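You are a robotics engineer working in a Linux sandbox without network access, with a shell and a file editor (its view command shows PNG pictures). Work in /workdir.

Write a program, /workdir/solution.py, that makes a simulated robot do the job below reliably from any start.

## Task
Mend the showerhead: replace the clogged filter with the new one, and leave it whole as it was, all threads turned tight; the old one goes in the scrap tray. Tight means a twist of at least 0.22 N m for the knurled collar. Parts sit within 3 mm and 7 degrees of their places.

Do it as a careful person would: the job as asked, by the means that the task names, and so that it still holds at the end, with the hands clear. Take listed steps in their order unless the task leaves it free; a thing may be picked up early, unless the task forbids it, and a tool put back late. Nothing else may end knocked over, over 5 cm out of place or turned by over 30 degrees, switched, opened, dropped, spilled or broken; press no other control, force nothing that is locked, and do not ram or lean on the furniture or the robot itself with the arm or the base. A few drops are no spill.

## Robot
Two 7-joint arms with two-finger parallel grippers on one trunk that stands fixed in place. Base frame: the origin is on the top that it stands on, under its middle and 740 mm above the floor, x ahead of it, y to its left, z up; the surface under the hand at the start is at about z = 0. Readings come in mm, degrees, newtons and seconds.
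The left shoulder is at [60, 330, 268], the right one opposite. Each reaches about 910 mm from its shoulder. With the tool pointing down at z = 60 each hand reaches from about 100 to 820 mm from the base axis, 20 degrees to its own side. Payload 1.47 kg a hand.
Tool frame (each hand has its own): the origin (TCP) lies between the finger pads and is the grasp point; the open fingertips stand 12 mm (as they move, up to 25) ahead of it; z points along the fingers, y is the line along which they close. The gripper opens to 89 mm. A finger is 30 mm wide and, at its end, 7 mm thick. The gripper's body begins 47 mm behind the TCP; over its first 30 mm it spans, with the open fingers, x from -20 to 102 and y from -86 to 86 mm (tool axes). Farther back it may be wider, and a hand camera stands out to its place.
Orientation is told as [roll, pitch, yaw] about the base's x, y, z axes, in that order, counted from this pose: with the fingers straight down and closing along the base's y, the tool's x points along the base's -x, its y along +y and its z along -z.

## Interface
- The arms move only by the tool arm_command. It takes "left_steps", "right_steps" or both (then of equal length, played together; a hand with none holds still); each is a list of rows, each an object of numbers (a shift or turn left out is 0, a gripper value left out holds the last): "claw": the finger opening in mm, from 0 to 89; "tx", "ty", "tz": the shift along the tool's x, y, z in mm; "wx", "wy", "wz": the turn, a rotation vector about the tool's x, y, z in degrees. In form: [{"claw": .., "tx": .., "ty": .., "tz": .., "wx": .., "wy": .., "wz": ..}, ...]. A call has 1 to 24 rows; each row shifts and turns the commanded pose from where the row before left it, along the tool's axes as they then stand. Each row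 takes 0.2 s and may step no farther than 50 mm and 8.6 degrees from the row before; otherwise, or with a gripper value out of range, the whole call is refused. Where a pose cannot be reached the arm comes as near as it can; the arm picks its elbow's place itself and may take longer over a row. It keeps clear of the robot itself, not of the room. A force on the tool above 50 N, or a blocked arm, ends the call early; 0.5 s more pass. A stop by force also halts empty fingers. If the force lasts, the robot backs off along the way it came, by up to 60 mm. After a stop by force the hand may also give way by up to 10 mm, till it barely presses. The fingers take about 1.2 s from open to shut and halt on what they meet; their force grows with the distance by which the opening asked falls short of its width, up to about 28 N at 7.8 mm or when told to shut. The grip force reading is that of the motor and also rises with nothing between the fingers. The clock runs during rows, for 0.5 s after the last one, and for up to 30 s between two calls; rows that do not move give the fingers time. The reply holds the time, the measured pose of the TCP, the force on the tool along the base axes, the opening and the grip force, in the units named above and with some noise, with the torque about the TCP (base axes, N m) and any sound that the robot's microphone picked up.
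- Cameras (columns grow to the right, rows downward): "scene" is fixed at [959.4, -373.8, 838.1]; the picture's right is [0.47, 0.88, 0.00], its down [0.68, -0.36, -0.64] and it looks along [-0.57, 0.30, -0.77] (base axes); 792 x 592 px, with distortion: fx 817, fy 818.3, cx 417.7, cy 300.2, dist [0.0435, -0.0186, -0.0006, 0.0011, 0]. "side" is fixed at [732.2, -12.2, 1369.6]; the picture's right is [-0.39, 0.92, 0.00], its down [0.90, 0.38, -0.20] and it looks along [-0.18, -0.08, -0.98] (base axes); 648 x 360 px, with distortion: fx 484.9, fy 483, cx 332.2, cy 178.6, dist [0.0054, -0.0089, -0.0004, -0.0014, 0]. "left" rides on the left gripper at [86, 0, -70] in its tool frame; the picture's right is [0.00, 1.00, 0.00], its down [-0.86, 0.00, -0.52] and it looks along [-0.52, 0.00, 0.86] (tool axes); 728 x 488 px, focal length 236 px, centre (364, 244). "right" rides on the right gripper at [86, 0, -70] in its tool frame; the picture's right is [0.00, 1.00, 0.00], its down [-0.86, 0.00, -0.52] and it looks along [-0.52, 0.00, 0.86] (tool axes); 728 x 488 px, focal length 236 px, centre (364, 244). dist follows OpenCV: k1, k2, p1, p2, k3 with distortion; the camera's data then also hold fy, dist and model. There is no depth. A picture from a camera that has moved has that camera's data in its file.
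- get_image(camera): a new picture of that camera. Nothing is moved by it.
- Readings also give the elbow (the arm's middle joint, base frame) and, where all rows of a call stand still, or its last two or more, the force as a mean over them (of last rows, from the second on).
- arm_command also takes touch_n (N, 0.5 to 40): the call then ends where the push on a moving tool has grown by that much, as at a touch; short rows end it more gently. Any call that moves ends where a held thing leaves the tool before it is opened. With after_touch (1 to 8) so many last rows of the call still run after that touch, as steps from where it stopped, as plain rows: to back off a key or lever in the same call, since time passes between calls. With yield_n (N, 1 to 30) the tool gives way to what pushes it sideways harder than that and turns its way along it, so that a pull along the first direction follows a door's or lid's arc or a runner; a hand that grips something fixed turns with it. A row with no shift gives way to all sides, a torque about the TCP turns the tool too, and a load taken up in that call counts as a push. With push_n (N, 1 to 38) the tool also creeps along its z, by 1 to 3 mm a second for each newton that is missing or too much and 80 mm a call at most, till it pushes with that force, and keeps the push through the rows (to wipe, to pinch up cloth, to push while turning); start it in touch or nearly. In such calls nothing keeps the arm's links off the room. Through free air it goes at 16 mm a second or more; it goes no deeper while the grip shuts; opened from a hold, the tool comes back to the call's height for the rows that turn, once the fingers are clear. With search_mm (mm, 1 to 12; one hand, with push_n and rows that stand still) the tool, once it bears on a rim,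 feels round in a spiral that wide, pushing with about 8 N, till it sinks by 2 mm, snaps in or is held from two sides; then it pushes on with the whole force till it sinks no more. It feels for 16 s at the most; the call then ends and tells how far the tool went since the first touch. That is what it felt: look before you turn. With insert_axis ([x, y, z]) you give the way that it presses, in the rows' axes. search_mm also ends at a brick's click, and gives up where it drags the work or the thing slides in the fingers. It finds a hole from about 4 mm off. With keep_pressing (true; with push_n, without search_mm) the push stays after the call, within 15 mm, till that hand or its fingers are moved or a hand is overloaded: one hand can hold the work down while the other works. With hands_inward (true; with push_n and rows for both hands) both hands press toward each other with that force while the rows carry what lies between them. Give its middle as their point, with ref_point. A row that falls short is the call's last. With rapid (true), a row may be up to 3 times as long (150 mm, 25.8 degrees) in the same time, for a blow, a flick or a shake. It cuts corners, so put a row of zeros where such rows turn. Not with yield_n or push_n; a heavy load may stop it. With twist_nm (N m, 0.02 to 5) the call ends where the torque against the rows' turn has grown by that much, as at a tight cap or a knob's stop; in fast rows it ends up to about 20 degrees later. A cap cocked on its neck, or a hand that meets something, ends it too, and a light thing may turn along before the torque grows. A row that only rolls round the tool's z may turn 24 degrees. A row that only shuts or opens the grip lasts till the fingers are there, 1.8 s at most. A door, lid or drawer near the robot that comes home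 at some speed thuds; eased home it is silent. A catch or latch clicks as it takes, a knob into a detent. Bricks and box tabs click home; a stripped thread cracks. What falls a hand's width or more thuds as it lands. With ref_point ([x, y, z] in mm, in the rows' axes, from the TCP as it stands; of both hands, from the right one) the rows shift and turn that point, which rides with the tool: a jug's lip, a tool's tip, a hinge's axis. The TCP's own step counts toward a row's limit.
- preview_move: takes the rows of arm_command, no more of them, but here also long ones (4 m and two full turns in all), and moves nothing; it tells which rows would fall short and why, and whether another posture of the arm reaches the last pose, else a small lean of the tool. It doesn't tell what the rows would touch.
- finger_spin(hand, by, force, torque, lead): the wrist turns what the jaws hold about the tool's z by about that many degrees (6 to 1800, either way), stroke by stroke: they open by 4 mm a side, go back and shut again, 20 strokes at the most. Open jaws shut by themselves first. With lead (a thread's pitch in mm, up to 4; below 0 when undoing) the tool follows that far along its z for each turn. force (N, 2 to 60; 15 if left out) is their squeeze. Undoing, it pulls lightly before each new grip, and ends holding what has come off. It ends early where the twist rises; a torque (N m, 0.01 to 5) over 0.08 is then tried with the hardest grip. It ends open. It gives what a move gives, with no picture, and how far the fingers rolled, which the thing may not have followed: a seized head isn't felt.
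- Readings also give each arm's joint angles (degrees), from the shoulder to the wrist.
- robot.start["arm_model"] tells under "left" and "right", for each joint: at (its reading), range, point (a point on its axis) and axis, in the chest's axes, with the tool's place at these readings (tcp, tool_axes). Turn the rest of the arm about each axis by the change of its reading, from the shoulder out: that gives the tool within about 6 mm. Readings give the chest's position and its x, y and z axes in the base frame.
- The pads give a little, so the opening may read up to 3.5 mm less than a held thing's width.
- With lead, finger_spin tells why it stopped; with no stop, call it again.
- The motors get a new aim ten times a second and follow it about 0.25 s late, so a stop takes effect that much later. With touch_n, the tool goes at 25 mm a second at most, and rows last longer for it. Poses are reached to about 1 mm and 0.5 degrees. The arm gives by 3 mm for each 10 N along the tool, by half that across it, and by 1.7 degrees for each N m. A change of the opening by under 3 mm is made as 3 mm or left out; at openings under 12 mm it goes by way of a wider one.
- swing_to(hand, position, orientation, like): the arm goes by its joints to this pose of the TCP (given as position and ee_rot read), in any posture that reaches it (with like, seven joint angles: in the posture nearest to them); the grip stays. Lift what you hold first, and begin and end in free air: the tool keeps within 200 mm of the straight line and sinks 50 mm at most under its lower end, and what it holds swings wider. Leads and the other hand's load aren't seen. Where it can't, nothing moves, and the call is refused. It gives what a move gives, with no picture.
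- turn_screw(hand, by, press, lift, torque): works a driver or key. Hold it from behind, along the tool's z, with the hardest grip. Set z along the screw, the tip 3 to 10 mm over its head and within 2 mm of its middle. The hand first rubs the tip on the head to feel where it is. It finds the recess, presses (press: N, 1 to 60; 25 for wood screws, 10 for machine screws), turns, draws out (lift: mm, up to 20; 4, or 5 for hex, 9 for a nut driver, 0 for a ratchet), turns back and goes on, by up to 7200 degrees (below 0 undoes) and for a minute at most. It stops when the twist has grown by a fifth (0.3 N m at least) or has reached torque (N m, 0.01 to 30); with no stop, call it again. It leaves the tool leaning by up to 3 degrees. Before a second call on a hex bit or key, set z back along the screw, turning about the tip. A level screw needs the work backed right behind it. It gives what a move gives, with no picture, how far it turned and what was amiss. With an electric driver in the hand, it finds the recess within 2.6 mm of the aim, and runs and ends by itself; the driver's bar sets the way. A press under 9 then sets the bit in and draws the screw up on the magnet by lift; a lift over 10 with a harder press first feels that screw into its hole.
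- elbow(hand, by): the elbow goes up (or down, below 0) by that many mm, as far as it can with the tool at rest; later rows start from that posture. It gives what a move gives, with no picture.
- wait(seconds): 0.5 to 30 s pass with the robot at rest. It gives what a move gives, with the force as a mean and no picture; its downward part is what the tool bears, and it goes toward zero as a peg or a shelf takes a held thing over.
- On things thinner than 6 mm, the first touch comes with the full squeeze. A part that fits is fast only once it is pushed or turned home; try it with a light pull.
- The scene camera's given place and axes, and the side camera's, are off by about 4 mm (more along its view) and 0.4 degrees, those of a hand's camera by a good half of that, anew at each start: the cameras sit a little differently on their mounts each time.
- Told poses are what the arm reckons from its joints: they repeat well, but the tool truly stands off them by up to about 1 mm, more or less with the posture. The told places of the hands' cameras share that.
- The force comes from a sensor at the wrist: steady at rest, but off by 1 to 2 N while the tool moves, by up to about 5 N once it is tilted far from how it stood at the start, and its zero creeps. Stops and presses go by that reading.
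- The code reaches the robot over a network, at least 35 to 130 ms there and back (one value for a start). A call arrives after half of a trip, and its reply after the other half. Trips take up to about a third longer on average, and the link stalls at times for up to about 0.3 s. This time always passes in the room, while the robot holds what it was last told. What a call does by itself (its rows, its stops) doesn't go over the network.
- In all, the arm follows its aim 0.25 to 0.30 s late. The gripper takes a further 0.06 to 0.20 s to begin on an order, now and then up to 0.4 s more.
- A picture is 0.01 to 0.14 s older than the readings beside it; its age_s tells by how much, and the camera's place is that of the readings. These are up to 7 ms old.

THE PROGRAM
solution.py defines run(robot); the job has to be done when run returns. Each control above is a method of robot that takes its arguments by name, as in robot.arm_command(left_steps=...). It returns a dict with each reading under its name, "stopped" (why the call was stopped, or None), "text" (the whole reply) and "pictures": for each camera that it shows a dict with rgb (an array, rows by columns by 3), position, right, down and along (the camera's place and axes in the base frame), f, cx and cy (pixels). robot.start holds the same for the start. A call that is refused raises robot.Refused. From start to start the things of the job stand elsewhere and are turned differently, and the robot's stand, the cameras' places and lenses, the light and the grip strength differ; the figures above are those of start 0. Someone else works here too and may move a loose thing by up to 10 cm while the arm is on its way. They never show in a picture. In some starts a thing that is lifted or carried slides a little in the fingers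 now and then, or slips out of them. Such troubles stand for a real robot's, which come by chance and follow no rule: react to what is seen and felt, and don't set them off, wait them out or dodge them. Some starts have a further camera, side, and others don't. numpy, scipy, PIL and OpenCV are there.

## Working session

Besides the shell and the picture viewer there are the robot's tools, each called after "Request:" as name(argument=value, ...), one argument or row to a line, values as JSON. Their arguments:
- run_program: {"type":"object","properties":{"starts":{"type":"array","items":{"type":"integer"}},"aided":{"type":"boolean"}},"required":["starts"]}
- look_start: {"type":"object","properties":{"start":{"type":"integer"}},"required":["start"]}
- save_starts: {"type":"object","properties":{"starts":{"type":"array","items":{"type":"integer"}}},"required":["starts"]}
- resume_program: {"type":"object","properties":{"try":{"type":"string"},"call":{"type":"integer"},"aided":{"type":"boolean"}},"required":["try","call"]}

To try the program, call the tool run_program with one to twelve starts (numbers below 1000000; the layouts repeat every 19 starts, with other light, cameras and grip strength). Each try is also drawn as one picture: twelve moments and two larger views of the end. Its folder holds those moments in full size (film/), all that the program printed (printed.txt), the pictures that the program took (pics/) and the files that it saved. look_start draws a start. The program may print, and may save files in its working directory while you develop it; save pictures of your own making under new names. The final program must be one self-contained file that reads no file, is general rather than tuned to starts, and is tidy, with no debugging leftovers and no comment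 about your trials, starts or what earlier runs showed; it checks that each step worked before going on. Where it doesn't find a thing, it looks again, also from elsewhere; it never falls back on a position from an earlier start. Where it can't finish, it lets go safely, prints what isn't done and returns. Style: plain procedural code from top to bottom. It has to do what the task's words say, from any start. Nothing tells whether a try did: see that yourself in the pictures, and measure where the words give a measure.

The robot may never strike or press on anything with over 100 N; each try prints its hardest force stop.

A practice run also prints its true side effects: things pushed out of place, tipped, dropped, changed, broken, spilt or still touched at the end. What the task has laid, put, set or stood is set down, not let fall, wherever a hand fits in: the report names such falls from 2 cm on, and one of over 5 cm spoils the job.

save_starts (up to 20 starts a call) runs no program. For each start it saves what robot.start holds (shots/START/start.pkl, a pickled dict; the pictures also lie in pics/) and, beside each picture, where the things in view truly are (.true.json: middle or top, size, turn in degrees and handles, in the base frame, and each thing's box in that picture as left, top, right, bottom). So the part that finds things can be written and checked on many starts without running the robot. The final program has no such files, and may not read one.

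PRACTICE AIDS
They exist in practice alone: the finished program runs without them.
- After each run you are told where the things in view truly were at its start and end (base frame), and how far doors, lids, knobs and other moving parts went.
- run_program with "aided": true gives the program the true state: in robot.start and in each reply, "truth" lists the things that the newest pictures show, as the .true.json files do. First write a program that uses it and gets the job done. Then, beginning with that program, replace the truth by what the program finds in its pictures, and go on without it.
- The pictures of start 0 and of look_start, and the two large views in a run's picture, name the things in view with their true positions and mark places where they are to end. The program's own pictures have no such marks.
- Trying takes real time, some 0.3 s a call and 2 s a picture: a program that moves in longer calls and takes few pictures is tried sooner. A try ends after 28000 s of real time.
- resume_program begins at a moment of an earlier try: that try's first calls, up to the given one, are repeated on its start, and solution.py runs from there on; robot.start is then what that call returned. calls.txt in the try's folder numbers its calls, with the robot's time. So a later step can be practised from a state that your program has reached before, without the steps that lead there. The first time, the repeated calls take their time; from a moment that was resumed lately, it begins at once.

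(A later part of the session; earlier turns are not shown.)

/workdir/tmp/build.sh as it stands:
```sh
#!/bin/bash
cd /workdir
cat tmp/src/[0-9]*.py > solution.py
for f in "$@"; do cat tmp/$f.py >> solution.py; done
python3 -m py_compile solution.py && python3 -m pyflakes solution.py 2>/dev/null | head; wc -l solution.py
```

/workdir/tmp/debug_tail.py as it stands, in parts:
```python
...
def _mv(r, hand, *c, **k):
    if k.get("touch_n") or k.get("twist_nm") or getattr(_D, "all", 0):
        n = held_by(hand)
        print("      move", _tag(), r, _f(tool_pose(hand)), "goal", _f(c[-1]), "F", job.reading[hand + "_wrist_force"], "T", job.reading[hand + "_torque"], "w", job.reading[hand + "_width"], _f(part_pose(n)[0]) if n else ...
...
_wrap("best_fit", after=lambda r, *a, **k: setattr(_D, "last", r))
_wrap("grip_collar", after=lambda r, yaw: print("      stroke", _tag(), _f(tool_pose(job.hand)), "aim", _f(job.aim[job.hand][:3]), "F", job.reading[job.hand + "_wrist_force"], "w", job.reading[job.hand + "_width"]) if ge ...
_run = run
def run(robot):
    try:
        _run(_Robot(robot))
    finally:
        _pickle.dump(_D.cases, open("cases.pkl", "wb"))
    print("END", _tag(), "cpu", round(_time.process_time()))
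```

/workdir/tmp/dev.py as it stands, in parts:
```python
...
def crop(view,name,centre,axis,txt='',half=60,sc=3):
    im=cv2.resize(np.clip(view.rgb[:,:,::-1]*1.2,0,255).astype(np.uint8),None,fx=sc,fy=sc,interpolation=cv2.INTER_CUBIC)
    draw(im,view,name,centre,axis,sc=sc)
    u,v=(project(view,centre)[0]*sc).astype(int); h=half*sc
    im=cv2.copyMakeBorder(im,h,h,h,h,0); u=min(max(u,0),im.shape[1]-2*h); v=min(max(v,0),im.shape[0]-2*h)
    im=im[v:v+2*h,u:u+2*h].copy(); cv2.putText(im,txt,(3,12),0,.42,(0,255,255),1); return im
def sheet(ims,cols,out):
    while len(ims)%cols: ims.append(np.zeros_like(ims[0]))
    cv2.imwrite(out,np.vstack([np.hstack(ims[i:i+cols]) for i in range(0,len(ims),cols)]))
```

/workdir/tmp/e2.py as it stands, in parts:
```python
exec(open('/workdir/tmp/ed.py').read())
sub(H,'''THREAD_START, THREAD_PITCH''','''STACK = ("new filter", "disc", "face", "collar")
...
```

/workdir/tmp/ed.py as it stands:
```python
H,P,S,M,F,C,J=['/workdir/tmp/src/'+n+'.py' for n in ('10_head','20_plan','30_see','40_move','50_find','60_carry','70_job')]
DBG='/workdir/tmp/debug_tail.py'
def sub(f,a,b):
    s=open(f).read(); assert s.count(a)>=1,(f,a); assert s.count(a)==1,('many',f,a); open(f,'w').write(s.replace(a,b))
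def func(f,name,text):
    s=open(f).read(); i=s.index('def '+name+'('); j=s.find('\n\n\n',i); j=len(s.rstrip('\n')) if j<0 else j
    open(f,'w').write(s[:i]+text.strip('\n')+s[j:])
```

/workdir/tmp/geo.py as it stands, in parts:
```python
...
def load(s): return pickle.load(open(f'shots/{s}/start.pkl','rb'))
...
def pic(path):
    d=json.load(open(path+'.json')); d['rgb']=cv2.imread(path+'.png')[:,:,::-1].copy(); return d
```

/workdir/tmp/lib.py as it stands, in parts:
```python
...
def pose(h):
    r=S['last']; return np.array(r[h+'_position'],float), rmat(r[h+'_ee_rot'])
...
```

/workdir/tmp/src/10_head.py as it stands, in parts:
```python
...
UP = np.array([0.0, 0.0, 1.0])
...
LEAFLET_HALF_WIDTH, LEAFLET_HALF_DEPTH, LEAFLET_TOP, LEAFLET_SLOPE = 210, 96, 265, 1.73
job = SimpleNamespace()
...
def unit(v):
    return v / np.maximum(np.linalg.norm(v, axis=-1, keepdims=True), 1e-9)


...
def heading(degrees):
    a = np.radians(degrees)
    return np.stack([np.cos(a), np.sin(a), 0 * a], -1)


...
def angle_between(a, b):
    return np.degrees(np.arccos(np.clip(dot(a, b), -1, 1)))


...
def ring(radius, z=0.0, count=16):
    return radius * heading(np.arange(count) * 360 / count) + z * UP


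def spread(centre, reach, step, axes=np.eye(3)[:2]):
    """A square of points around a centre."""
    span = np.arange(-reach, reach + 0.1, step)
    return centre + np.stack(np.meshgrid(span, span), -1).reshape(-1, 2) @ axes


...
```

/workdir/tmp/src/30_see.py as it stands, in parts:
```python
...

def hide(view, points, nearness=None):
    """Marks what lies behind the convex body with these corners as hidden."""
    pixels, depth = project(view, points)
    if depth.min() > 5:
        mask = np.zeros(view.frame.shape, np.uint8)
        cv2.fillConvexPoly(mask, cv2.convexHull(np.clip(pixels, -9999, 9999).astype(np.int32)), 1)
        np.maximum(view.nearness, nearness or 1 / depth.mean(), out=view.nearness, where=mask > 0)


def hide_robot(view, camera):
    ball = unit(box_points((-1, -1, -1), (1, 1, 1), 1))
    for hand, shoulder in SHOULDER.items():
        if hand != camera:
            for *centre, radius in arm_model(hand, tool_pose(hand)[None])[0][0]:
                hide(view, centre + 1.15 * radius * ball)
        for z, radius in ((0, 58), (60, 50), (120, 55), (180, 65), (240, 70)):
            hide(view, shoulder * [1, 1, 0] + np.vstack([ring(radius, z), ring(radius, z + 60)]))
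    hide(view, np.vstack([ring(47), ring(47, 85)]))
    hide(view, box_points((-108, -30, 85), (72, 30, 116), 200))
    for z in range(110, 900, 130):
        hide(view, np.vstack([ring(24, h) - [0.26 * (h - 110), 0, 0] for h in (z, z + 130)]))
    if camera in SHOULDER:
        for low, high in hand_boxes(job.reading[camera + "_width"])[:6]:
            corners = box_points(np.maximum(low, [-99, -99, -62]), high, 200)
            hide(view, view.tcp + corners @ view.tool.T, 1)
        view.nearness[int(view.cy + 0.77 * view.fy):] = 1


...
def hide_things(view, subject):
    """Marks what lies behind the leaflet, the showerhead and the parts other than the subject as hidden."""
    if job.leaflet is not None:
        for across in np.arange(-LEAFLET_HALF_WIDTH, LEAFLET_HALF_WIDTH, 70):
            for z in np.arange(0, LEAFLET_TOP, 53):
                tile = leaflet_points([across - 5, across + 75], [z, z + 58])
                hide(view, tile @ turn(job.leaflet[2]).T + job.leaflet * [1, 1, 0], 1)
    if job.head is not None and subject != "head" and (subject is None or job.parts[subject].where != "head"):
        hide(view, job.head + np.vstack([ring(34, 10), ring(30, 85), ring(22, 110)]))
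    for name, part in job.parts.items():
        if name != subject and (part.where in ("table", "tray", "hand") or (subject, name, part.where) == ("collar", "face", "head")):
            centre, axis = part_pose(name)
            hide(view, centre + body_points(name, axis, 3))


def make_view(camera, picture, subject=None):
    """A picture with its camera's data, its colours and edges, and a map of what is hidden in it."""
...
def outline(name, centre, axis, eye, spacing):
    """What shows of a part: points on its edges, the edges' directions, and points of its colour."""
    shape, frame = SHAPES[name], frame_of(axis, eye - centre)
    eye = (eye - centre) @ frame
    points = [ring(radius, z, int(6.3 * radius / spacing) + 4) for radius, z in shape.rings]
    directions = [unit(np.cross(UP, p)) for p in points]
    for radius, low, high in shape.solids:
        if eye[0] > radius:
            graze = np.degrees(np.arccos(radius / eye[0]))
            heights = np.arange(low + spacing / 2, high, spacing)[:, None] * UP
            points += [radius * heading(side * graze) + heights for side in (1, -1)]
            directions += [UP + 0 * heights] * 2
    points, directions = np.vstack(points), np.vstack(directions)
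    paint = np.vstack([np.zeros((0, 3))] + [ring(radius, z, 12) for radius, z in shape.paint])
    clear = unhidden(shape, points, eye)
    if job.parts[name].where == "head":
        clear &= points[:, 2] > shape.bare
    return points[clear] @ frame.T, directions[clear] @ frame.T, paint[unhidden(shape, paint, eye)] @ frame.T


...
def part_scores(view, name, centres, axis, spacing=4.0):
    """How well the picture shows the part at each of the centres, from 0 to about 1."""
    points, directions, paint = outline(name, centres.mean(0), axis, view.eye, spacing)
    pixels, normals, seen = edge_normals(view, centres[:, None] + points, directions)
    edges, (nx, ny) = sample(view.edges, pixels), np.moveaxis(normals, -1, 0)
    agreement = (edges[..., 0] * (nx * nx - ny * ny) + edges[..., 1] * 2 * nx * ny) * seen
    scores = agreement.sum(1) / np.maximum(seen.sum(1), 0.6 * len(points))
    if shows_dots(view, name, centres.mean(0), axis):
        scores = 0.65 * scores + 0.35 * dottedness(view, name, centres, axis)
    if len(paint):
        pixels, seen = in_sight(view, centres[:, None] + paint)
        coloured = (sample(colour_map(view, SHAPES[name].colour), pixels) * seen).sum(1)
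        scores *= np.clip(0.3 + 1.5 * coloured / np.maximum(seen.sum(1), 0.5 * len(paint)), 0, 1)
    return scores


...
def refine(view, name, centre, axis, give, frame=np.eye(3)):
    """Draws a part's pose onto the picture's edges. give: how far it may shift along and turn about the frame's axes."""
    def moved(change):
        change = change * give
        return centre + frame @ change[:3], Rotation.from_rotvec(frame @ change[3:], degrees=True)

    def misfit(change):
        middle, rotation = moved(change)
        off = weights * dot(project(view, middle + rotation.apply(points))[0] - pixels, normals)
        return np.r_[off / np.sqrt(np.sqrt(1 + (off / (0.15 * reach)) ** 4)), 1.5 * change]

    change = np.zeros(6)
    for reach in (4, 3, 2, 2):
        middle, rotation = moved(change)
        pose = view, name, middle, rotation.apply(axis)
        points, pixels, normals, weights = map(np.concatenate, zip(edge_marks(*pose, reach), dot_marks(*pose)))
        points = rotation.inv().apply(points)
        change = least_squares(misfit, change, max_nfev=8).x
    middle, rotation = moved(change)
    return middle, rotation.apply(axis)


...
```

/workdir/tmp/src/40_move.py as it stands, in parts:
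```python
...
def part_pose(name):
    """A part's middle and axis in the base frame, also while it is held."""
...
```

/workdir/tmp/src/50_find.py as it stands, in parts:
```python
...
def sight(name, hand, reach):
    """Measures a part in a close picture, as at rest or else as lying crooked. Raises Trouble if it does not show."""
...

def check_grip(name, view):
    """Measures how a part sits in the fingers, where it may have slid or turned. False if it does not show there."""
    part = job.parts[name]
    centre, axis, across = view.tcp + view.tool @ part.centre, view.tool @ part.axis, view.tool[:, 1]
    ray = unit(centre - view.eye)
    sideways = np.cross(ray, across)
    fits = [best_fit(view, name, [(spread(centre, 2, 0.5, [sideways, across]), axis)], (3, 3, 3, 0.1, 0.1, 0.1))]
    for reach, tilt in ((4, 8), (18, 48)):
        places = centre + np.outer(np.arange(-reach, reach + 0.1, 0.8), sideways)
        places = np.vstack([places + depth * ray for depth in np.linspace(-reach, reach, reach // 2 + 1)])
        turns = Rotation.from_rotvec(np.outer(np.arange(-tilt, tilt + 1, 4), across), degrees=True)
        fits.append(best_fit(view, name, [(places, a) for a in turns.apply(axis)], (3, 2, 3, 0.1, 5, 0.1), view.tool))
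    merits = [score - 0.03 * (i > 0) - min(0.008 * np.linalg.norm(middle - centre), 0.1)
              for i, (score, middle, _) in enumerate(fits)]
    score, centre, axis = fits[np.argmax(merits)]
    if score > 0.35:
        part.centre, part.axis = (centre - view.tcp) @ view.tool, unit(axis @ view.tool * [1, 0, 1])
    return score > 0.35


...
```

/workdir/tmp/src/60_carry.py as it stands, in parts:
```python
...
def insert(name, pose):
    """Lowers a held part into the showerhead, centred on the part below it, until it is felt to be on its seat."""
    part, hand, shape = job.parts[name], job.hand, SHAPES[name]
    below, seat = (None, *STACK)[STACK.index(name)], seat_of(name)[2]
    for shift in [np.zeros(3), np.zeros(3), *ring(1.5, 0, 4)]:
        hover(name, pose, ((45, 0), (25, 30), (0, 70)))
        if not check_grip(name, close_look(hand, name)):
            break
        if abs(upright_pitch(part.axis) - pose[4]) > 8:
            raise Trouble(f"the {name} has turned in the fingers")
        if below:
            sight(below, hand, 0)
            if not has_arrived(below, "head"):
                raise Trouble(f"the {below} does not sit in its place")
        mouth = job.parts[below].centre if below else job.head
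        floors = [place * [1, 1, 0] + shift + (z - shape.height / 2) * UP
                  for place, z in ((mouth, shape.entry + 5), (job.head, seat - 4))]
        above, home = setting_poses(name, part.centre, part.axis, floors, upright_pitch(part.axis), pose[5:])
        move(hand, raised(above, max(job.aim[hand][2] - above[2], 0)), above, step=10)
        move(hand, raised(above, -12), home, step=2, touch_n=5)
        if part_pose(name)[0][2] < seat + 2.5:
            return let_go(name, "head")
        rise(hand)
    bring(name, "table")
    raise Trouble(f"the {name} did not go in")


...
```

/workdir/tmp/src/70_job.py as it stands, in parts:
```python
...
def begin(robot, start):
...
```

View /workdir/runs/021_start0/film.png

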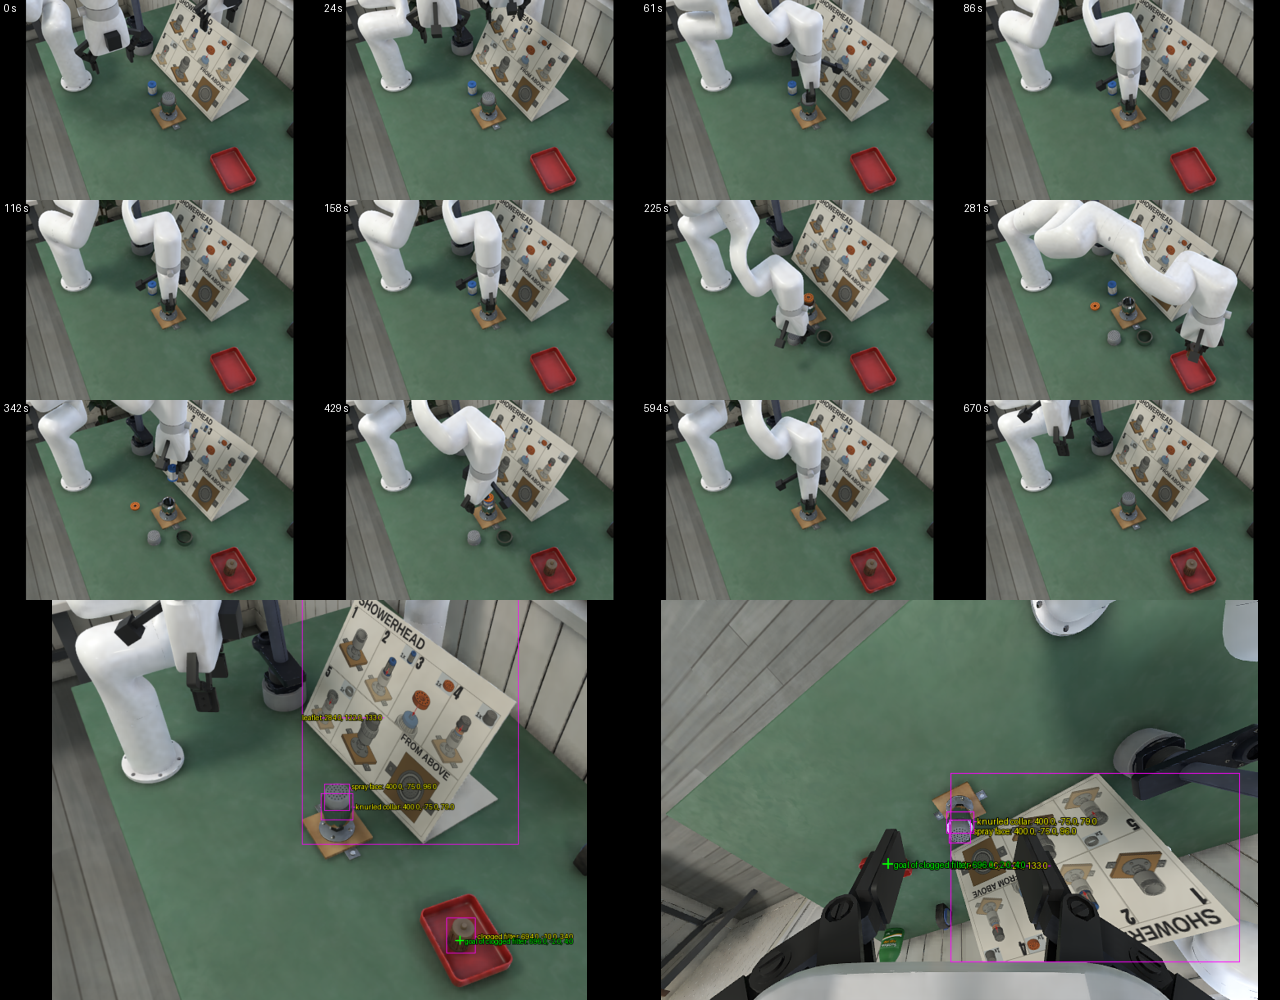

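```bash
cd /workdir; cat > tmp/rep.py <<'EOF'
exec(open('/workdir/tmp/dev.py').read())
import copy
NAMES = {"collar": "knurled collar", "face": "spray face", "disc": "diffuser disc", "old filter": "clogged filter", "new filter": "new filter"}
def cases(run):
    cs = pickle.load(open(f'runs/{run}/cases.pkl','rb'))
    pics = sorted(f for f in glob.glob(f'runs/{run}/pics/*.png') if not os.path.basename(f).startswith('000'))
    pics.sort(key=lambda f:int(os.path.basename(f).split('_')[0]))
    for c in cs: c['file'] = pics[c['pic']-1]; c['run']=run
    return cs
_d0 = geo.load(0)
def restore(c):
    begin(None,_d0)
    vars(job).update(copy.deepcopy(c['state']))
    p = geo.pic(c['file'][:-4])
    return make_view(c['hand'], p, c['subject'])
def true_of(c, name=None):
    for t in c['truth']:
        if t['name']==NAMES[name or c['subject']]: return t
EOF
cat > tmp/e3.py <<'EOF'
exec(open('/workdir/tmp/ed.py').read())
sub(S,'''    if job.leaflet is not None:
        for across in np.arange(-LEAFLET_HALF_WIDTH, LEAFLET_HALF_WIDTH, 70):''','''    if job.leaflet is not None:
        searching = subject is None or job.parts[subject].where == "lost"
        for across in np.arange(-LEAFLET_HALF_WIDTH, LEAFLET_HALF_WIDTH, 70):''')
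sub(S,"job.leaflet * [1, 1, 0], 1)","job.leaflet * [1, 1, 0], searching)")
sub(S,'''def hide(view, points, nearness=None):
    """Marks what lies behind the convex body with these corners as hidden."""''','''def hide(view, points, wholly=False):
    """Marks what lies behind the convex body with these corners as hidden, or wholly all that shows in its outline."""''')
sub(S,"nearness or 1 / depth.mean()","1 if wholly else 1 / depth.mean()")
sub(S,"hide(view, view.tcp + corners @ view.tool.T, 1)","hide(view, view.tcp + corners @ view.tool.T, True)")
EOF
python3 tmp/e3.py
cat > tmp/t_grip.py <<'EOF'
exec(open('/workdir/tmp/rep.py').read())
ims=[]
_bf=best_fit; sc=[]
def best_fit(*a,**k):
    r=_bf(*a,**k); sc.append(round(float(r[0]),2)); return r
for run in sys.argv[1:]:
    for c in cases(run):
        n=c['subject']
        if c['state']['parts'][n].where!='hand': continue
        v=restore(c); sc.clear(); t0=time.time()
        ok=check_grip(n,v); ce,ax=part_pose(n); t=true_of(c)
        err=(ce-t['centre']); tilt=angle_between(ax,UP)
        bad=np.linalg.norm(err)>2.2 or abs(tilt-t['tilt'])>3 or not ok
        print(run,c['pic'],n,ok,sc,err.round(1),round(tilt,1),t['tilt'],round(time.time()-t0,1),'BAD' if bad else '')
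        if bad or sc[0]<0.6: ims.append(crop(v,n,ce,ax,f"{run[-7:]} {c['pic']} {sc}",half=70,sc=3))
if ims: sheet(ims[:12],3,'tmp/a.png')
EOF
python3 tmp/t_grip.py 021_start0 021_start2
```

```text
021_start0 14 collar True [0.77, 0.77, 0.77] [-0.1  0.6  1. ] 0.1 0 1.8 
021_start0 17 face True [0.81, 0.81, 0.81] [-0.6 -0.1 -0.4] 0.1 0 2.5 
021_start0 20 disc True [0.89, 0.89, 0.89] [-0.9 -0.4 -0.2] 0.4 0 2.2 
021_start0 23 old filter True [0.49, 0.54, 0.64] [ -5.5   6.6 -12.4] 4.5 0 2.2 BAD
021_start0 26 old filter True [0.61, 0.61, 0.69] [  5.    7.1 -10.8] 0.0 4 2.2 BAD
021_start0 32 new filter True [0.64, 0.64, 0.63] [-0.7  0.2 -0.2] 0.2 0 2.2 
021_start0 33 new filter True [0.33, 0.43, 0.71] [-1.4  0.5 -0.4] 24.6 24 1.9 
021_start0 34 new filter True [0.64, 0.64, 0.64] [-1.6  0.8 -0.8] 0.2 1 1.9 
021_start0 35 new filter True [0.42, 0.49, 0.71] [-1.2  0.3 -1. ] 22.4 22 2.0 
021_start0 36 new filter True [0.69, 0.69, 0.69] [-0.2  0.   0.2] 0.2 1 2.0 
021_start0 40 disc True [0.86, 0.86, 0.86] [-0.7 -0.2 -0.5] 0.1 0 2.1 
021_start0 45 face True [0.73, 0.74, 0.76] [-0.3 -0.7  0.2] 0.2 0 2.3 
021_start0 46 face True [0.68, 0.68, 0.7] [0.  0.1 0.5] 0.2 0 2.5 
021_start0 50 face True [0.8, 0.83, 0.83] [-0.4  0.2  0.3] 0.1 0 2.7 
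021_start0 55 collar True [0.77, 0.77, 0.77] [-0.6  1.  -0. ] 0.1 0 2.1 
021_start2 14 collar True [0.81, 0.81, 0.81] [-0.3 -0.1  0.3] 0.2 0 2.2 
021_start2 17 face True [0.78, 0.78, 0.78] [-0.6 -0.2  0.1] 0.1 0 2.5 
021_start2 20 disc True [0.74, 0.74, 0.74] [-0.5 -0.1 -0.1] 0.2 0 2.2 
021_start2 23 old filter True [0.62, 0.63, 0.62] [-0.5  1.3 -0.4] 0.1 0 2.1 
021_start2 29 new filter True [0.71, 0.71, 0.71] [-1.1  0.7 -0. ] 0.2 0 2.1 
021_start2 30 new filter True [0.73, 0.73, 0.73] [-1.1  0.5  0. ] 0.2 0 2.0 
021_start2 34 new filter True [0.7, 0.71, 0.71] [-0.7  0.   0.4] 0.1 0 2.0 
021_start2 35 new filter True [0.7, 0.7, 0.7] [-1.2  0.3  0.4] 0.2 0 2.2 
021_start2 36 new filter True [0.7, 0.7, 0.7] [-0.5 -0.1  0.4] 0.2 0 2.3 
021_start2 37 new filter True [0.7, 0.7, 0.7] [-0.8  0.7  0.3] 0.2 0 2.1 
021_start2 41 new filter True [0.71, 0.71, 0.71] [-0.3  0.3  0.6] 0.3 0 2.1 
021_start2 42 new filter True [0.37, 0.37, 0.72] [-1.6  0.3 -0. ] 24.0 24 2.0 
021_start2 43 new filter True [0.42, 0.5, 0.55] [ 0.7  0.  -1.2] 1.8 2 1.9 
021_start2 47 disc True [0.85, 0.86, 0.87] [-1.   0.1 -0.8] 0.2 0 2.0 
021_start2 52 face True [0.81, 0.82, 0.84] [-0.4  0.   0.3] 0.2 0 2.4 
021_start2 57 collar True [0.77, 0.77, 0.77] [-1.1  0.3  0.8] 0.2 0 1.7 
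```

View /workdir/tmp/a.png

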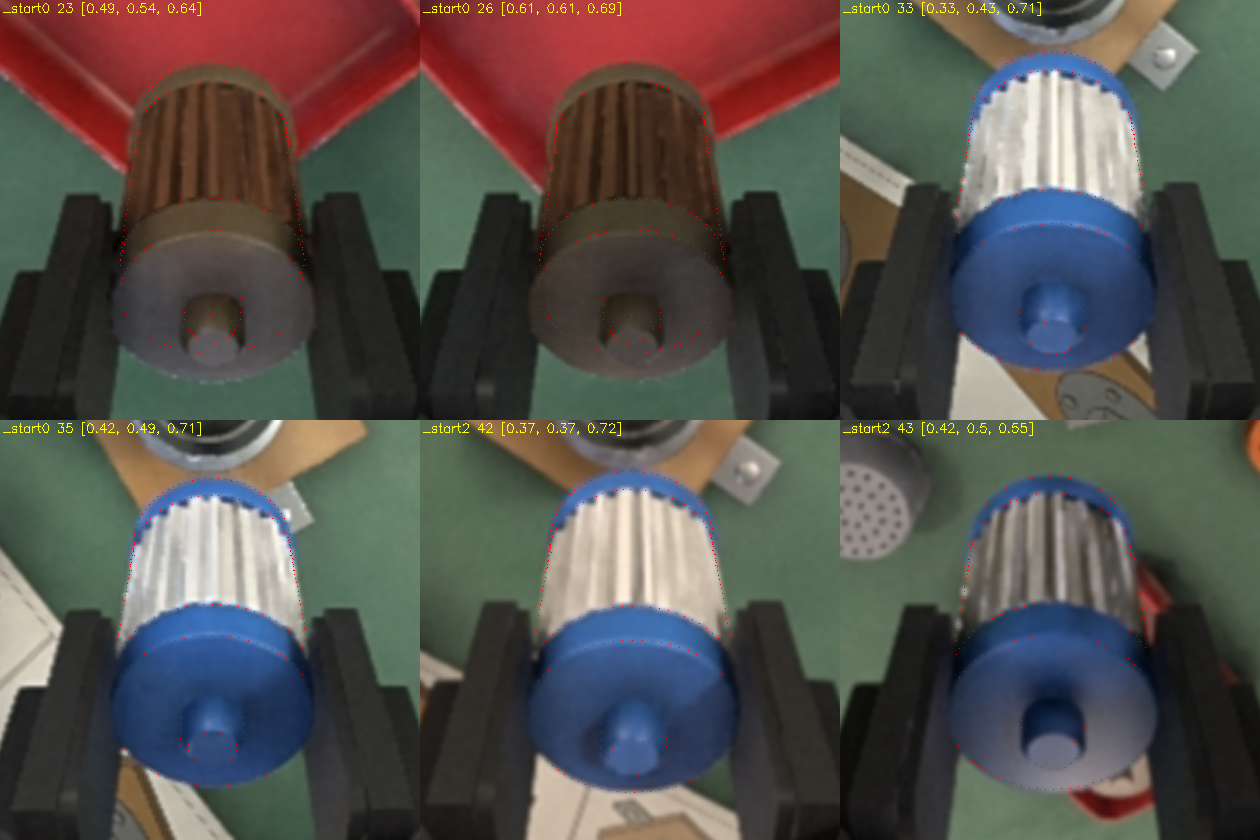

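```bash
cd /workdir; cat > tmp/e4.py <<'EOF'
exec(open('/workdir/tmp/ed.py').read())
sub(S,'''        scores *= np.clip(0.3 + 1.5 * coloured / np.maximum(seen.sum(1), 0.5 * len(paint)), 0, 1)''','''        least = {"lost": 0.3, "hand": 1}.get(job.parts[name].where, 0.7)
        scores *= np.clip(least + 1.5 * coloured / np.maximum(seen.sum(1), 0.5 * len(paint)), 0, 1)''')
EOF
python3 tmp/e4.py; python3 tmp/t_grip.py 021_start0 021_start2 | grep filter
cat > tmp/t_sight.py <<'EOF'
exec(open('/workdir/tmp/rep.py').read())
ims=[]
_bf=best_fit; sc=[]
def best_fit(*a,**k):
    r=_bf(*a,**k); sc.append(round(float(r[0]),2)); return r
for run in sys.argv[1:]:
    for c in cases(run):
        n=c['subject']
        if c['state']['parts'][n].where=='hand' or c['pic']<14: continue
        v=restore(c); sc.clear(); t0=time.time()
        close_look=lambda h,s:v
        try: sight(n,c['hand'],24)
        except Trouble as e: print(e)
        ce,ax=part_pose(n); t=true_of(c)
        if t is None: print(run,c['pic'],n,'no truth',sc); continue
        err=(ce-t['centre']); tilt=angle_between(ax,UP)
        bad=np.linalg.norm(err)>2.2 or abs(tilt-t['tilt'])>3
        print(run,c['pic'],n,job.parts[n].where,sc,err.round(1),round(tilt,1),t['tilt'],round(time.time()-t0,1),'BAD' if bad else '')
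        if bad or sc[0]<0.68: ims.append(crop(v,n,ce,ax,f"{run[-7:]} {c['pic']} {sc}",half=70,sc=3))
if ims: sheet(ims[:12],3,'tmp/a.png')
EOF
python3 tmp/t_sight.py 021_start0 021_start2
```

```text
021_start0 23 old filter True [0.68, 0.69, 0.68] [-0.6  0.8  0.1] 0.1 0 1.8 
021_start0 26 old filter True [0.61, 0.61, 0.69] [  5.    7.1 -10.8] 0.0 4 1.8 BAD
021_start0 32 new filter True [0.64, 0.64, 0.69] [-0.7  0.2 -0.2] 0.2 0 1.9 
021_start0 33 new filter True [0.58, 0.66, 0.71] [  6.6  -6.8 -21. ] 2.2 24 1.9 BAD
021_start0 34 new filter True [0.64, 0.64, 0.64] [-1.6  0.8 -0.8] 0.2 1 1.8 
021_start0 35 new filter True [0.65, 0.74, 0.74] [  8.   -5.1 -22.8] 2.8 22 1.9 BAD
021_start0 36 new filter True [0.69, 0.69, 0.71] [-0.2  0.   0.2] 0.2 1 2.1 
021_start2 23 old filter True [0.68, 0.69, 0.69] [-0.5  1.3 -0.3] 0.1 0 1.9 
021_start2 29 new filter True [0.71, 0.71, 0.71] [-1.1  0.7 -0. ] 0.2 0 2.1 
021_start2 30 new filter True [0.73, 0.73, 0.73] [-1.1  0.5  0. ] 0.2 0 2.0 
021_start2 34 new filter True [0.7, 0.71, 0.71] [-0.7  0.   0.4] 0.1 0 2.0 
021_start2 35 new filter True [0.7, 0.7, 0.7] [-1.2  0.3  0.4] 0.2 0 1.9 
021_start2 36 new filter True [0.7, 0.7, 0.7] [-0.5 -0.1  0.4] 0.2 0 1.8 
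021_start2 37 new filter True [0.7, 0.7, 0.72] [-0.8  0.7  0.3] 0.2 0 1.9 
021_start2 41 new filter True [0.71, 0.71, 0.71] [-0.3  0.3  0.6] 0.3 0 2.0 
021_start2 42 new filter True [0.6, 0.58, 0.72] [-1.6  0.3 -0. ] 24.0 24 2.1 
021_start2 43 new filter True [0.63, 0.62, 0.71] [-1.3  0.6  0.4] 0.2 2 2.0 
021_start0 15 collar table [0.83] [-0.5  0.3  0.5] 0.3 0 1.0 
021_start0 16 face head [0.85] [-0.2  0.2  0.3] 0.1 0 0.2 
021_start0 18 face table [0.83] [-0.9  0.5  0.2] 0.3 0 1.1 
021_start0 19 disc head [0.95] [-0.2 -0.4 -0.4] 0.2 0 0.1 
021_start0 21 disc table [0.95] [-0.2  0.3 -0.5] 0.3 0 1.0 
021_start0 22 old filter head [0.7, 0.71] [-1.   0.4 -0. ] 0.2 0 1.2 
021_start0 29 old filter tray [0.73] [-0.8  0.3 -0. ] 0.1 0 1.2 
021_start0 30 new filter table [0.83] [-1.  -0.3  0. ] 0.0 0 1.1 
021_start0 31 new filter table [0.77] [-1.3  0.   0.1] 0.1 0 1.1 
021_start0 37 new filter head [0.72, 0.74] [ 0.2  0.1 -0.1] 0.0 0 1.1 
021_start0 38 disc table [0.97] [-0.6 -0.2 -0.5] 0.0 0 1.0 
021_start0 39 disc table [0.96] [-0.6  0.3 -0.5] 0.1 0 1.1 
021_start0 41 new filter head [0.76, 0.76] [-0.7 -0.2  0. ] 0.1 0 1.2 
021_start0 42 disc head [0.93] [-1.2  0.3 -0.5] 0.1 0 0.2 
021_start0 43 face table [0.84] [-0.5  0.2  0.2] 0.2 0 1.2 
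021_start0 44 face table [0.79] [-1.   0.6  0.2] 0.2 0 1.3 
021_start0 47 face table [0.79] [0.1 0.3 0.1] 0.1 0 1.2 
021_start0 48 face table [0.9] [-0.5  0.7  0.2] 0.1 0 1.1 
021_start0 49 face table [0.81] [-0.   0.9  0.2] 0.1 0 1.2 
021_start0 51 disc head [0.9] [-1.2  0.7 -0.5] 0.1 0 0.2 
021_start0 52 face head [0.82] [-0.1  0.6  0.2] 0.1 0 0.2 
021_start0 53 collar table [0.78] [-0.5  0.3  0.3] 0.4 0 1.0 
021_start0 54 collar table [0.8] [-0.6  0.3  0.4] 0.3 0 1.0 
021_start0 56 face head [0.8] [-0.4  0.9  0.2] 0.2 0 0.2 
021_start0 57 collar head [0.72, 0.72] [-0.7  0.6 -0. ] 0.3 0 1.3 
021_start0 58 collar head [0.8, 0.8] [-0.1  0.1 -0. ] 0.2 0 1.2 
021_start2 15 collar table [0.79] [-0.2 -0.1  0.5] 0.2 0 1.1 
021_start2 16 face head [0.85] [-0.5 -0.1  0.2] 0.1 0 0.2 
021_start2 18 face table [0.81] [-0.7  0.7  0.3] 0.1 0 1.1 
021_start2 19 disc head [0.93] [-0.4 -0.5 -0.4] 0.2 0 0.2 
021_start2 21 disc table [0.95] [-0.4  0.1 -0.4] 0.4 0 1.2 
021_start2 22 old filter head [0.75, 0.76] [-0.7  0.3 -0. ] 0.2 0 1.1 
021_start2 26 old filter tray [0.73] [-0.8  1.   0. ] 0.2 0 1.2 
021_start2 27 new filter table [0.8] [-0.4  0.3  0.1] 0.2 0 1.3 
021_start2 28 new filter table [0.77] [-0.9  0.5  0.1] 0.2 0 1.4 
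021_start2 31 new filter table [0.78] [-1.3 -0.   0.1] 0.1 0 1.4 
021_start2 32 new filter table [0.82] [-1.3 -0.4  0.1] 0.0 0 1.1 
021_start2 33 new filter table [0.78] [-1.6 -0.1  0.1] 0.2 0 1.2 
021_start2 38 new filter table [0.79] [-1.   0.6  0.1] 0.2 0 1.1 
021_start2 39 new filter table [0.84] [-0.7  0.2 -0. ] 0.1 0 1.3 
021_start2 40 new filter table [0.79] [-0.7  0.7  0. ] 0.1 0 1.3 
021_start2 44 new filter head [0.71, 0.72] [ 0.5 -0.  -0. ] 0.0 0 1.2 
021_start2 45 disc table [0.96] [-0.8  0.7 -0.5] 0.1 0 0.9 
021_start2 46 disc table [0.94] [-0.9  0.3 -0.4] 0.4 0 1.1 
021_start2 48 new filter head [0.81] [-0.7  0.5  0. ] 0.0 0 0.1 
021_start2 49 disc head [0.93] [-1.1  0.2 -0.4] 0.3 0 0.2 
021_start2 50 face table [0.9] [-0.8  1.   0.2] 0.1 0 1.2 
021_start2 51 face table [0.8] [-0.7  0.8  0.2] 0.2 0 1.3 
021_start2 53 disc head [0.9] [-1.3  0.4 -0.4] 0.1 0 0.2 
021_start2 54 face head [0.85] [-0.5  0.3  0.2] 0.2 0 0.2 
021_start2 55 collar table [0.71] [-0.8  0.3  0.2] 0.2 0 1.1 
021_start2 56 collar table [0.8] [-0.7  0.5  0.4] 0.2 0 1.0 
021_start2 58 face head [0.78, 0.78] [-0.5  0.5  0.2] 0.1 0 1.3 
021_start2 59 collar head [0.69, 0.69] [-0.8  0.1 -0. ] 0.2 0 1.2 
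021_start2 60 collar head [0.79, 0.79] [-0.2 -0.3  0. ] 0.1 0 1.2 
```

```bash
cd /workdir; cat > tmp/e5.py <<'EOF'
exec(open('/workdir/tmp/ed.py').read())
func(S,'best_fit','''
def best_fit(view, name, guesses, give, frame=np.eye(3), near=None):
    """Of guesses (centres, axis), the pose that the picture bears out best: (score, centre, axis).

    With near, a pose loses score by its distance from that point.
    """
    def scores(centres, axis, spacing):
        loss = 0 if near is None else 0.006 * np.linalg.norm(centres - near, axis=1)
        return part_scores(view, name, centres, axis, spacing) - loss

    ranked = []
    for centres, axis in guesses:
        each = scores(centres, axis, 4)
        ranked.append((each.max(), centres[each.argmax()], axis))
    ranked.sort(key=lambda item: -item[0])
    fits = [refine(view, name, centre, axis, np.array(give), frame) for _, centre, axis in ranked[:5]]
    return max(((scores(centre[None], axis, 2)[0], centre, axis) for centre, axis in fits), key=lambda item: item[0])
''')
func(F,'check_grip','''
def check_grip(name, view):
    """Measures how a part sits in the fingers, where it may have slid or turned. False if it does not show there."""
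    part = job.parts[name]
    centre, axis, across = view.tcp + view.tool @ part.centre, view.tool @ part.axis, view.tool[:, 1]
    ray = unit(centre - view.eye)
    sideways = np.cross(ray, across)
    fit = best_fit(view, name, [(spread(centre, 2, 0.5, [sideways, across]), axis)], (3, 3, 3, 0.1, 0.1, 0.1))
    places = centre + np.outer(np.arange(-16, 16.1, 0.8), sideways)
    places = np.vstack([places + depth * ray for depth in range(-15, 16, 3)])
    turned = Rotation.from_rotvec(np.outer(np.arange(-48, 49, 4), across), degrees=True).apply(axis)
    slid = best_fit(view, name, [(places, a) for a in turned], (3, 2, 3, 0.1, 5, 0.1), view.tool, centre)
    score, centre, axis = slid if slid[0] > fit[0] + 0.02 else fit
    if score > 0.35:
        part.centre, part.axis = (centre - view.tcp) @ view.tool, unit(axis @ view.tool * [1, 0, 1])
    return score > 0.35
''')
sub(S,"ring(radius, z, int(6.3 * radius / spacing) + 4)","ring(radius, z, int(6.3 * (radius + 5) / spacing))")
sub(S,"heights = np.arange(low + spacing / 2, high, spacing)[:, None] * UP","heights = np.arange(low + spacing / 2, high, 2 * spacing)[:, None] * UP")
EOF
python3 tmp/e5.py
cat > tmp/t_slide.py <<'EOF'
exec(open('/workdir/tmp/rep.py').read())
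rng=np.random.default_rng(1)
_bf=best_fit; sc=[]
def best_fit(*a,**k):
    r=_bf(*a,**k); sc.append(round(float(r[0]),2)); return r
tot=bad=0
for run in sys.argv[1:]:
    for c in cases(run):
        n=c['subject']
        if c['state']['parts'][n].where!='hand': continue
        v=restore(c); t=true_of(c); part=job.parts[n]
        if np.linalg.norm(part_pose(n)[0]-t['centre'])>3 or t['tilt']>3: continue
        check_grip(n,v); c0,a0=part.centre.copy(),part.axis.copy()
        out=[]
        for k in range(4):
            d=np.array([rng.normal()*2,0,-rng.uniform(0,9)]); ang=rng.normal()*8*(k%2)
            R=Rotation.from_euler('y',ang,degrees=True); piv=np.array([0,0,15.])
            part.centre=piv+R.apply(c0-piv)+d; part.axis=R.apply(a0); sc.clear()
            ok=check_grip(n,v); e=part.centre-c0; ea=angle_between(part.axis,a0); tot+=1
            if np.linalg.norm(e)>1.5 or ea>2.5: bad+=1; out.append(f"d{d[[0,2]].round(1)} a{ang:.0f} {sc} e{e[[0,2]].round(1)} {ea:.1f}")
        print(run,c['pic'],n,out)
print(bad,tot)
EOF
python3 tmp/t_slide.py 021_start0 021_start2
```

```text
021_start0 14 collar []
021_start0 17 face []
021_start0 20 disc ['d[ 4.2 -5.6] a-0 [0.88, 0.85] e[ 1.1 -1.4] 0.0', 'd[ 4.1 -8.3] a5 [0.83, 0.83] e[ 5.2 -5.9] 5.3']
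021_start0 23 old filter []
021_start0 32 new filter []
021_start0 36 new filter []
021_start0 40 disc ['d[-1.6 -5.3] a0 [0.22, 0.82] e[ 3.8 -3.7] 2.8', 'd[ 1.8 -8.3] a-12 [0.56, 0.82] e[ 4.3 -4.2] 3.1']
021_start0 45 face []
021_start0 46 face []
021_start0 50 face ['d[ 3.5 -2.3] a-0 [0.83, 0.82] e[ 2.2 -2.3] 0.0', 'd[ 0.3 -6.9] a7 [0.39, 0.77] e[-4.9  3.3] 3.4']
021_start0 55 collar []
021_start2 14 collar []
021_start2 17 face []
021_start2 20 disc ['d[-0.  -6.2] a-2 [0.47, 0.84] e[ 3.  -2.9] 6.0', 'd[ 1.3 -8.9] a2 [0.23, 0.83] e[ 2.9 -2.8] 5.9']
021_start2 23 old filter []
021_start2 29 new filter []
021_start2 30 new filter []
021_start2 34 new filter []
021_start2 35 new filter []
021_start2 36 new filter []
021_start2 37 new filter []
021_start2 41 new filter []
021_start2 43 new filter ['d[ 0.1 -3. ] a0 [0.57, 0.59] e[-1.   0.1] 2.7', 'd[-0.1 -3.1] a-7 [0.45, 0.59] e[-0.9 -0.1] 2.7', 'd[-1.3 -8.3] a-0 [0.34, 0.56] e[-1.   0.1] 2.7', 'd[ 6.2 -1. ] a-6 [0.49, 0.58] e[-0.9 -0.1] 2.8']
021_start2 47 disc ['d[ 1.7 -5.7] a-0 [0.87, 0.85] e[ 1.1 -1.1] 0.0', 'd[ 1.3 -7.3] a-4 [0.5, 0.84] e[ 3.1 -3. ] 1.7', 'd[ 0.9 -0.2] a-5 [0.86, 0.85] e[-1.3  1.4] 5.4']
021_start2 52 face ['d[-2.8 -5.8] a-0 [0.36, 0.77] e[-3.9  2.9] 2.6', 'd[ 2.  -6.8] a6 [0.34, 0.76] e[-1.4  1. ] 0.9', 'd[ 1.3 -4.5] a-2 [0.49, 0.78] e[-1.4  1. ] 0.9']
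021_start2 57 collar []
18 104
```

```bash
cd /workdir; cat > tmp/e6.py <<'EOF'
exec(open('/workdir/tmp/ed.py').read())
sub(S,"(off / (0.15 * reach)) ** 4","(off / outlier) ** 4")
sub(S,"    for reach in (4, 3, 2, 2):\n","    for reach, outlier in ((4, 1.6), (3, 1), (2, 0.6), (2, 0.4)):\n")
EOF
python3 tmp/e6.py; (python3 tmp/t_slide.py 021_start0 021_start2 | grep -v "\[\]$" > tmp/o1.txt) & python3 tmp/t_sight.py 021_start0 021_start2 > tmp/o2.txt; wait; cat tmp/o1.txt; awk '{print}' tmp/o2.txt | cut -c5-90 | head -70
```

```text
021_start0 20 disc ['d[ 4.1 -8.3] a5 [0.85, 0.84] e[ 4.6 -5.1] 5.3']
021_start0 40 disc ['d[ 1.8 -8.3] a-12 [0.61, 0.81] e[ 1.3 -1.3] 1.2', 'd[-0.2 -5.9] a0 [0.47, 0.82] e[ 2.  -1.9] 1.7']
021_start0 46 face ['d[-0.3 -7.3] a0 [0.26, 0.61] e[-6.5  5.5] 2.3']
021_start2 20 disc ['d[ 1.3 -8.9] a2 [0.18, 0.83] e[ 4.2 -4.1] 7.2']
021_start2 43 new filter ['d[ 0.1 -3. ] a0 [0.56, 0.6] e[ 1.4 -1.5] 2.6', 'd[-0.1 -3.1] a-7 [0.47, 0.59] e[ 1.3 -1.4] 2.5', 'd[-1.3 -8.3] a-0 [0.31, 0.57] e[ 1.4 -1.5] 2.6', 'd[ 6.2 -1. ] a-6 [0.44, 0.6] e[ 1.5 -1.7] 2.6']
021_start2 47 disc ['d[-0.6 -6. ] a-0 [0.44, 0.84] e[ 1.7 -1.8] 1.1', 'd[ 0.9 -0.2] a-5 [0.86, 0.86] e[-1.8  1.8] 5.4']
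021_start2 52 face ['d[-2.8 -5.8] a-0 [0.31, 0.78] e[-3.7  2.7] 2.6', 'd[ 2.  -6.8] a6 [0.35, 0.77] e[-1.4  1. ] 1.0']
13 104
start0 15 collar table [0.84] [-0.4  0.3  0.6] 0.3 0 0.9 
start0 16 face head [0.84] [-0.2  0.2  0.3] 0.2 0 0.2 
start0 18 face table [0.82] [-0.9  0.5  0.3] 0.2 0 1.3 
start0 19 disc head [0.95] [-0.2 -0.4 -0.4] 0.3 0 0.2 
start0 21 disc table [0.95] [-0.2  0.3 -0.5] 0.3 0 1.2 
start0 22 old filter head [0.71, 0.74] [-1.1  0.5 -0. ] 0.4 0 1.1 
start0 29 old filter tray [0.72] [-0.8  0.2 -0.1] 0.1 0 1.1 
start0 30 new filter table [0.83] [-1.1 -0.3  0.1] 0.0 0 1.2 
start0 31 new filter table [0.74] [-1.2 -0.   0.1] 0.2 0 1.2 
start0 37 new filter head [0.72, 0.74] [ 0.2  0.2 -0.1] 0.1 0 1.3 
start0 38 disc table [0.97] [-0.6 -0.2 -0.5] 0.1 0 1.1 
start0 39 disc table [0.96] [-0.5  0.4 -0.5] 0.2 0 1.2 
start0 41 new filter head [0.78, 0.8] [-0.7 -0.2  0. ] 0.1 0 1.2 
start0 42 disc head [0.93] [-1.3  0.3 -0.5] 0.2 0 0.2 
start0 43 face table [0.83] [-0.5  0.3  0.2] 0.2 0 1.3 
start0 44 face table [0.79] [-1.   0.5  0.2] 0.2 0 1.3 
start0 47 face table [0.78] [0.1 0.3 0.1] 0.2 0 1.3 
start0 48 face table [0.91] [-0.5  0.7  0.2] 0.1 0 1.2 
start0 49 face table [0.8] [-0.1  0.9  0.3] 0.2 0 1.4 
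start0 51 disc head [0.91] [-1.2  0.7 -0.5] 0.1 0 0.2 
start0 52 face head [0.81] [-0.1  0.6  0.3] 0.1 0 0.2 
start0 53 collar table [0.79] [-0.5  0.3  0.3] 0.5 0 1.2 
start0 54 collar table [0.8] [-0.6  0.3  0.4] 0.3 0 1.1 
start0 56 face head [0.79, 0.79] [-0.4  0.9  0.2] 0.2 0 1.4 
start0 57 collar head [0.7, 0.7] [-0.7  0.7  0. ] 0.3 0 1.3 
start0 58 collar head [0.79, 0.79] [-0.1  0.1 -0. ] 0.2 0 1.2 
start2 15 collar table [0.79] [-0.1 -0.1  0.5] 0.1 0 1.1 
start2 16 face head [0.83] [-0.5 -0.1  0.2] 0.1 0 0.2 
start2 18 face table [0.8] [-0.6  0.6  0.3] 0.2 0 1.4 
start2 19 disc head [0.93] [-0.3 -0.5 -0.4] 0.3 0 0.2 
start2 21 disc table [0.95] [-0.4  0.  -0.4] 0.3 0 1.2 
start2 22 old filter head [0.78, 0.78] [-0.8  0.3 -0. ] 0.3 0 1.1 
start2 26 old filter tray [0.73] [-0.8  1.1  0. ] 0.2 0 1.2 
start2 27 new filter table [0.79] [-0.4  0.3  0.1] 0.2 0 1.2 
start2 28 new filter table [0.76] [-0.9  0.7  0.1] 0.1 0 1.1 
start2 31 new filter table [0.77] [-1.3  0.   0.2] 0.1 0 1.1 
start2 32 new filter table [0.8] [-1.3 -0.4  0.1] 0.1 0 1.0 
start2 33 new filter table [0.76] [-1.7 -0.   0.1] 0.1 0 1.1 
start2 38 new filter table [0.77] [-1.   0.7  0.1] 0.2 0 1.3 
start2 39 new filter table [0.82] [-0.7  0.2 -0. ] 0.1 0 1.2 
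start2 40 new filter table [0.78] [-0.7  0.7  0.1] 0.1 0 1.1 
start2 44 new filter head [0.7, 0.71] [ 0.5 -0.1 -0.1] 0.2 0 1.2 
start2 45 disc table [0.96] [-0.8  0.7 -0.5] 0.1 0 1.1 
start2 46 disc table [0.94] [-0.9  0.3 -0.5] 0.4 0 1.2 
start2 48 new filter head [0.81] [-0.7  0.4  0. ] 0.2 0 0.1 
start2 49 disc head [0.93] [-1.1  0.2 -0.5] 0.4 0 0.2 
start2 50 face table [0.91] [-0.9  0.9  0.2] 0.1 0 1.2 
start2 51 face table [0.79] [-0.8  0.9  0.3] 0.2 0 1.3 
start2 53 disc head [0.9] [-1.2  0.4 -0.4] 0.1 0 0.2 
start2 54 face head [0.84] [-0.5  0.3  0.2] 0.1 0 0.2 
start2 55 collar table [0.72] [-0.8  0.4  0.2] 0.2 0 1.2 
start2 56 collar table [0.82] [-0.7  0.5  0.4] 0.2 0 1.1 
start2 58 face head [0.76, 0.77] [-0.5  0.5  0.2] 0.1 0 1.4 
start2 59 collar head [0.67, 0.67] [-0.7  0.1  0. ] 0.2 0 1.3 
start2 60 collar head [0.78, 0.79] [-0.2 -0.2  0. ] 0.1 0 1.2 
```

```bash
cd /workdir; cat > tmp/e7.py <<'EOF'
exec(open('/workdir/tmp/ed.py').read())
sub(C,"    for shift in [np.zeros(3), np.zeros(3), *ring(1.5, 0, 4)]:","    for shift in np.outer([0, 0, 2, -2], heading(pose[5])):")
s=open(DBG).read()
s=s.replace('getattr(_D, "strokes", 1)','getattr(_D, "strokes", 0)').replace('if k.get("touch_n") or k.get("twist_nm") or getattr(_D, "all", 0):','if k.get("touch_n") or (k.get("twist_nm") and r):')
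s=s.replace('''    print("END",''','''    print(("." * 99 + "\\n") * 0 + "END",''')
open(DBG,'w').write(s)
EOF
python3 tmp/e7.py; tmp/build.sh debug_tail
cat > tmp/log.sh <<'EOF'
#!/bin/bash
# short view of runs: troubles, extras, steps
for d in "$@"; do echo "#### $d"; grep -E "Trouble|extra|preview|Stopped|Traceback|Error|END|hand |head \[.*(tray|error)|tight|not clear|spot" /workdir/runs/$d/printed.txt | grep -v "in hand" | cut -c1-190; done
EOF
chmod +x tmp/log.sh
```

```text
1583 solution.py
```

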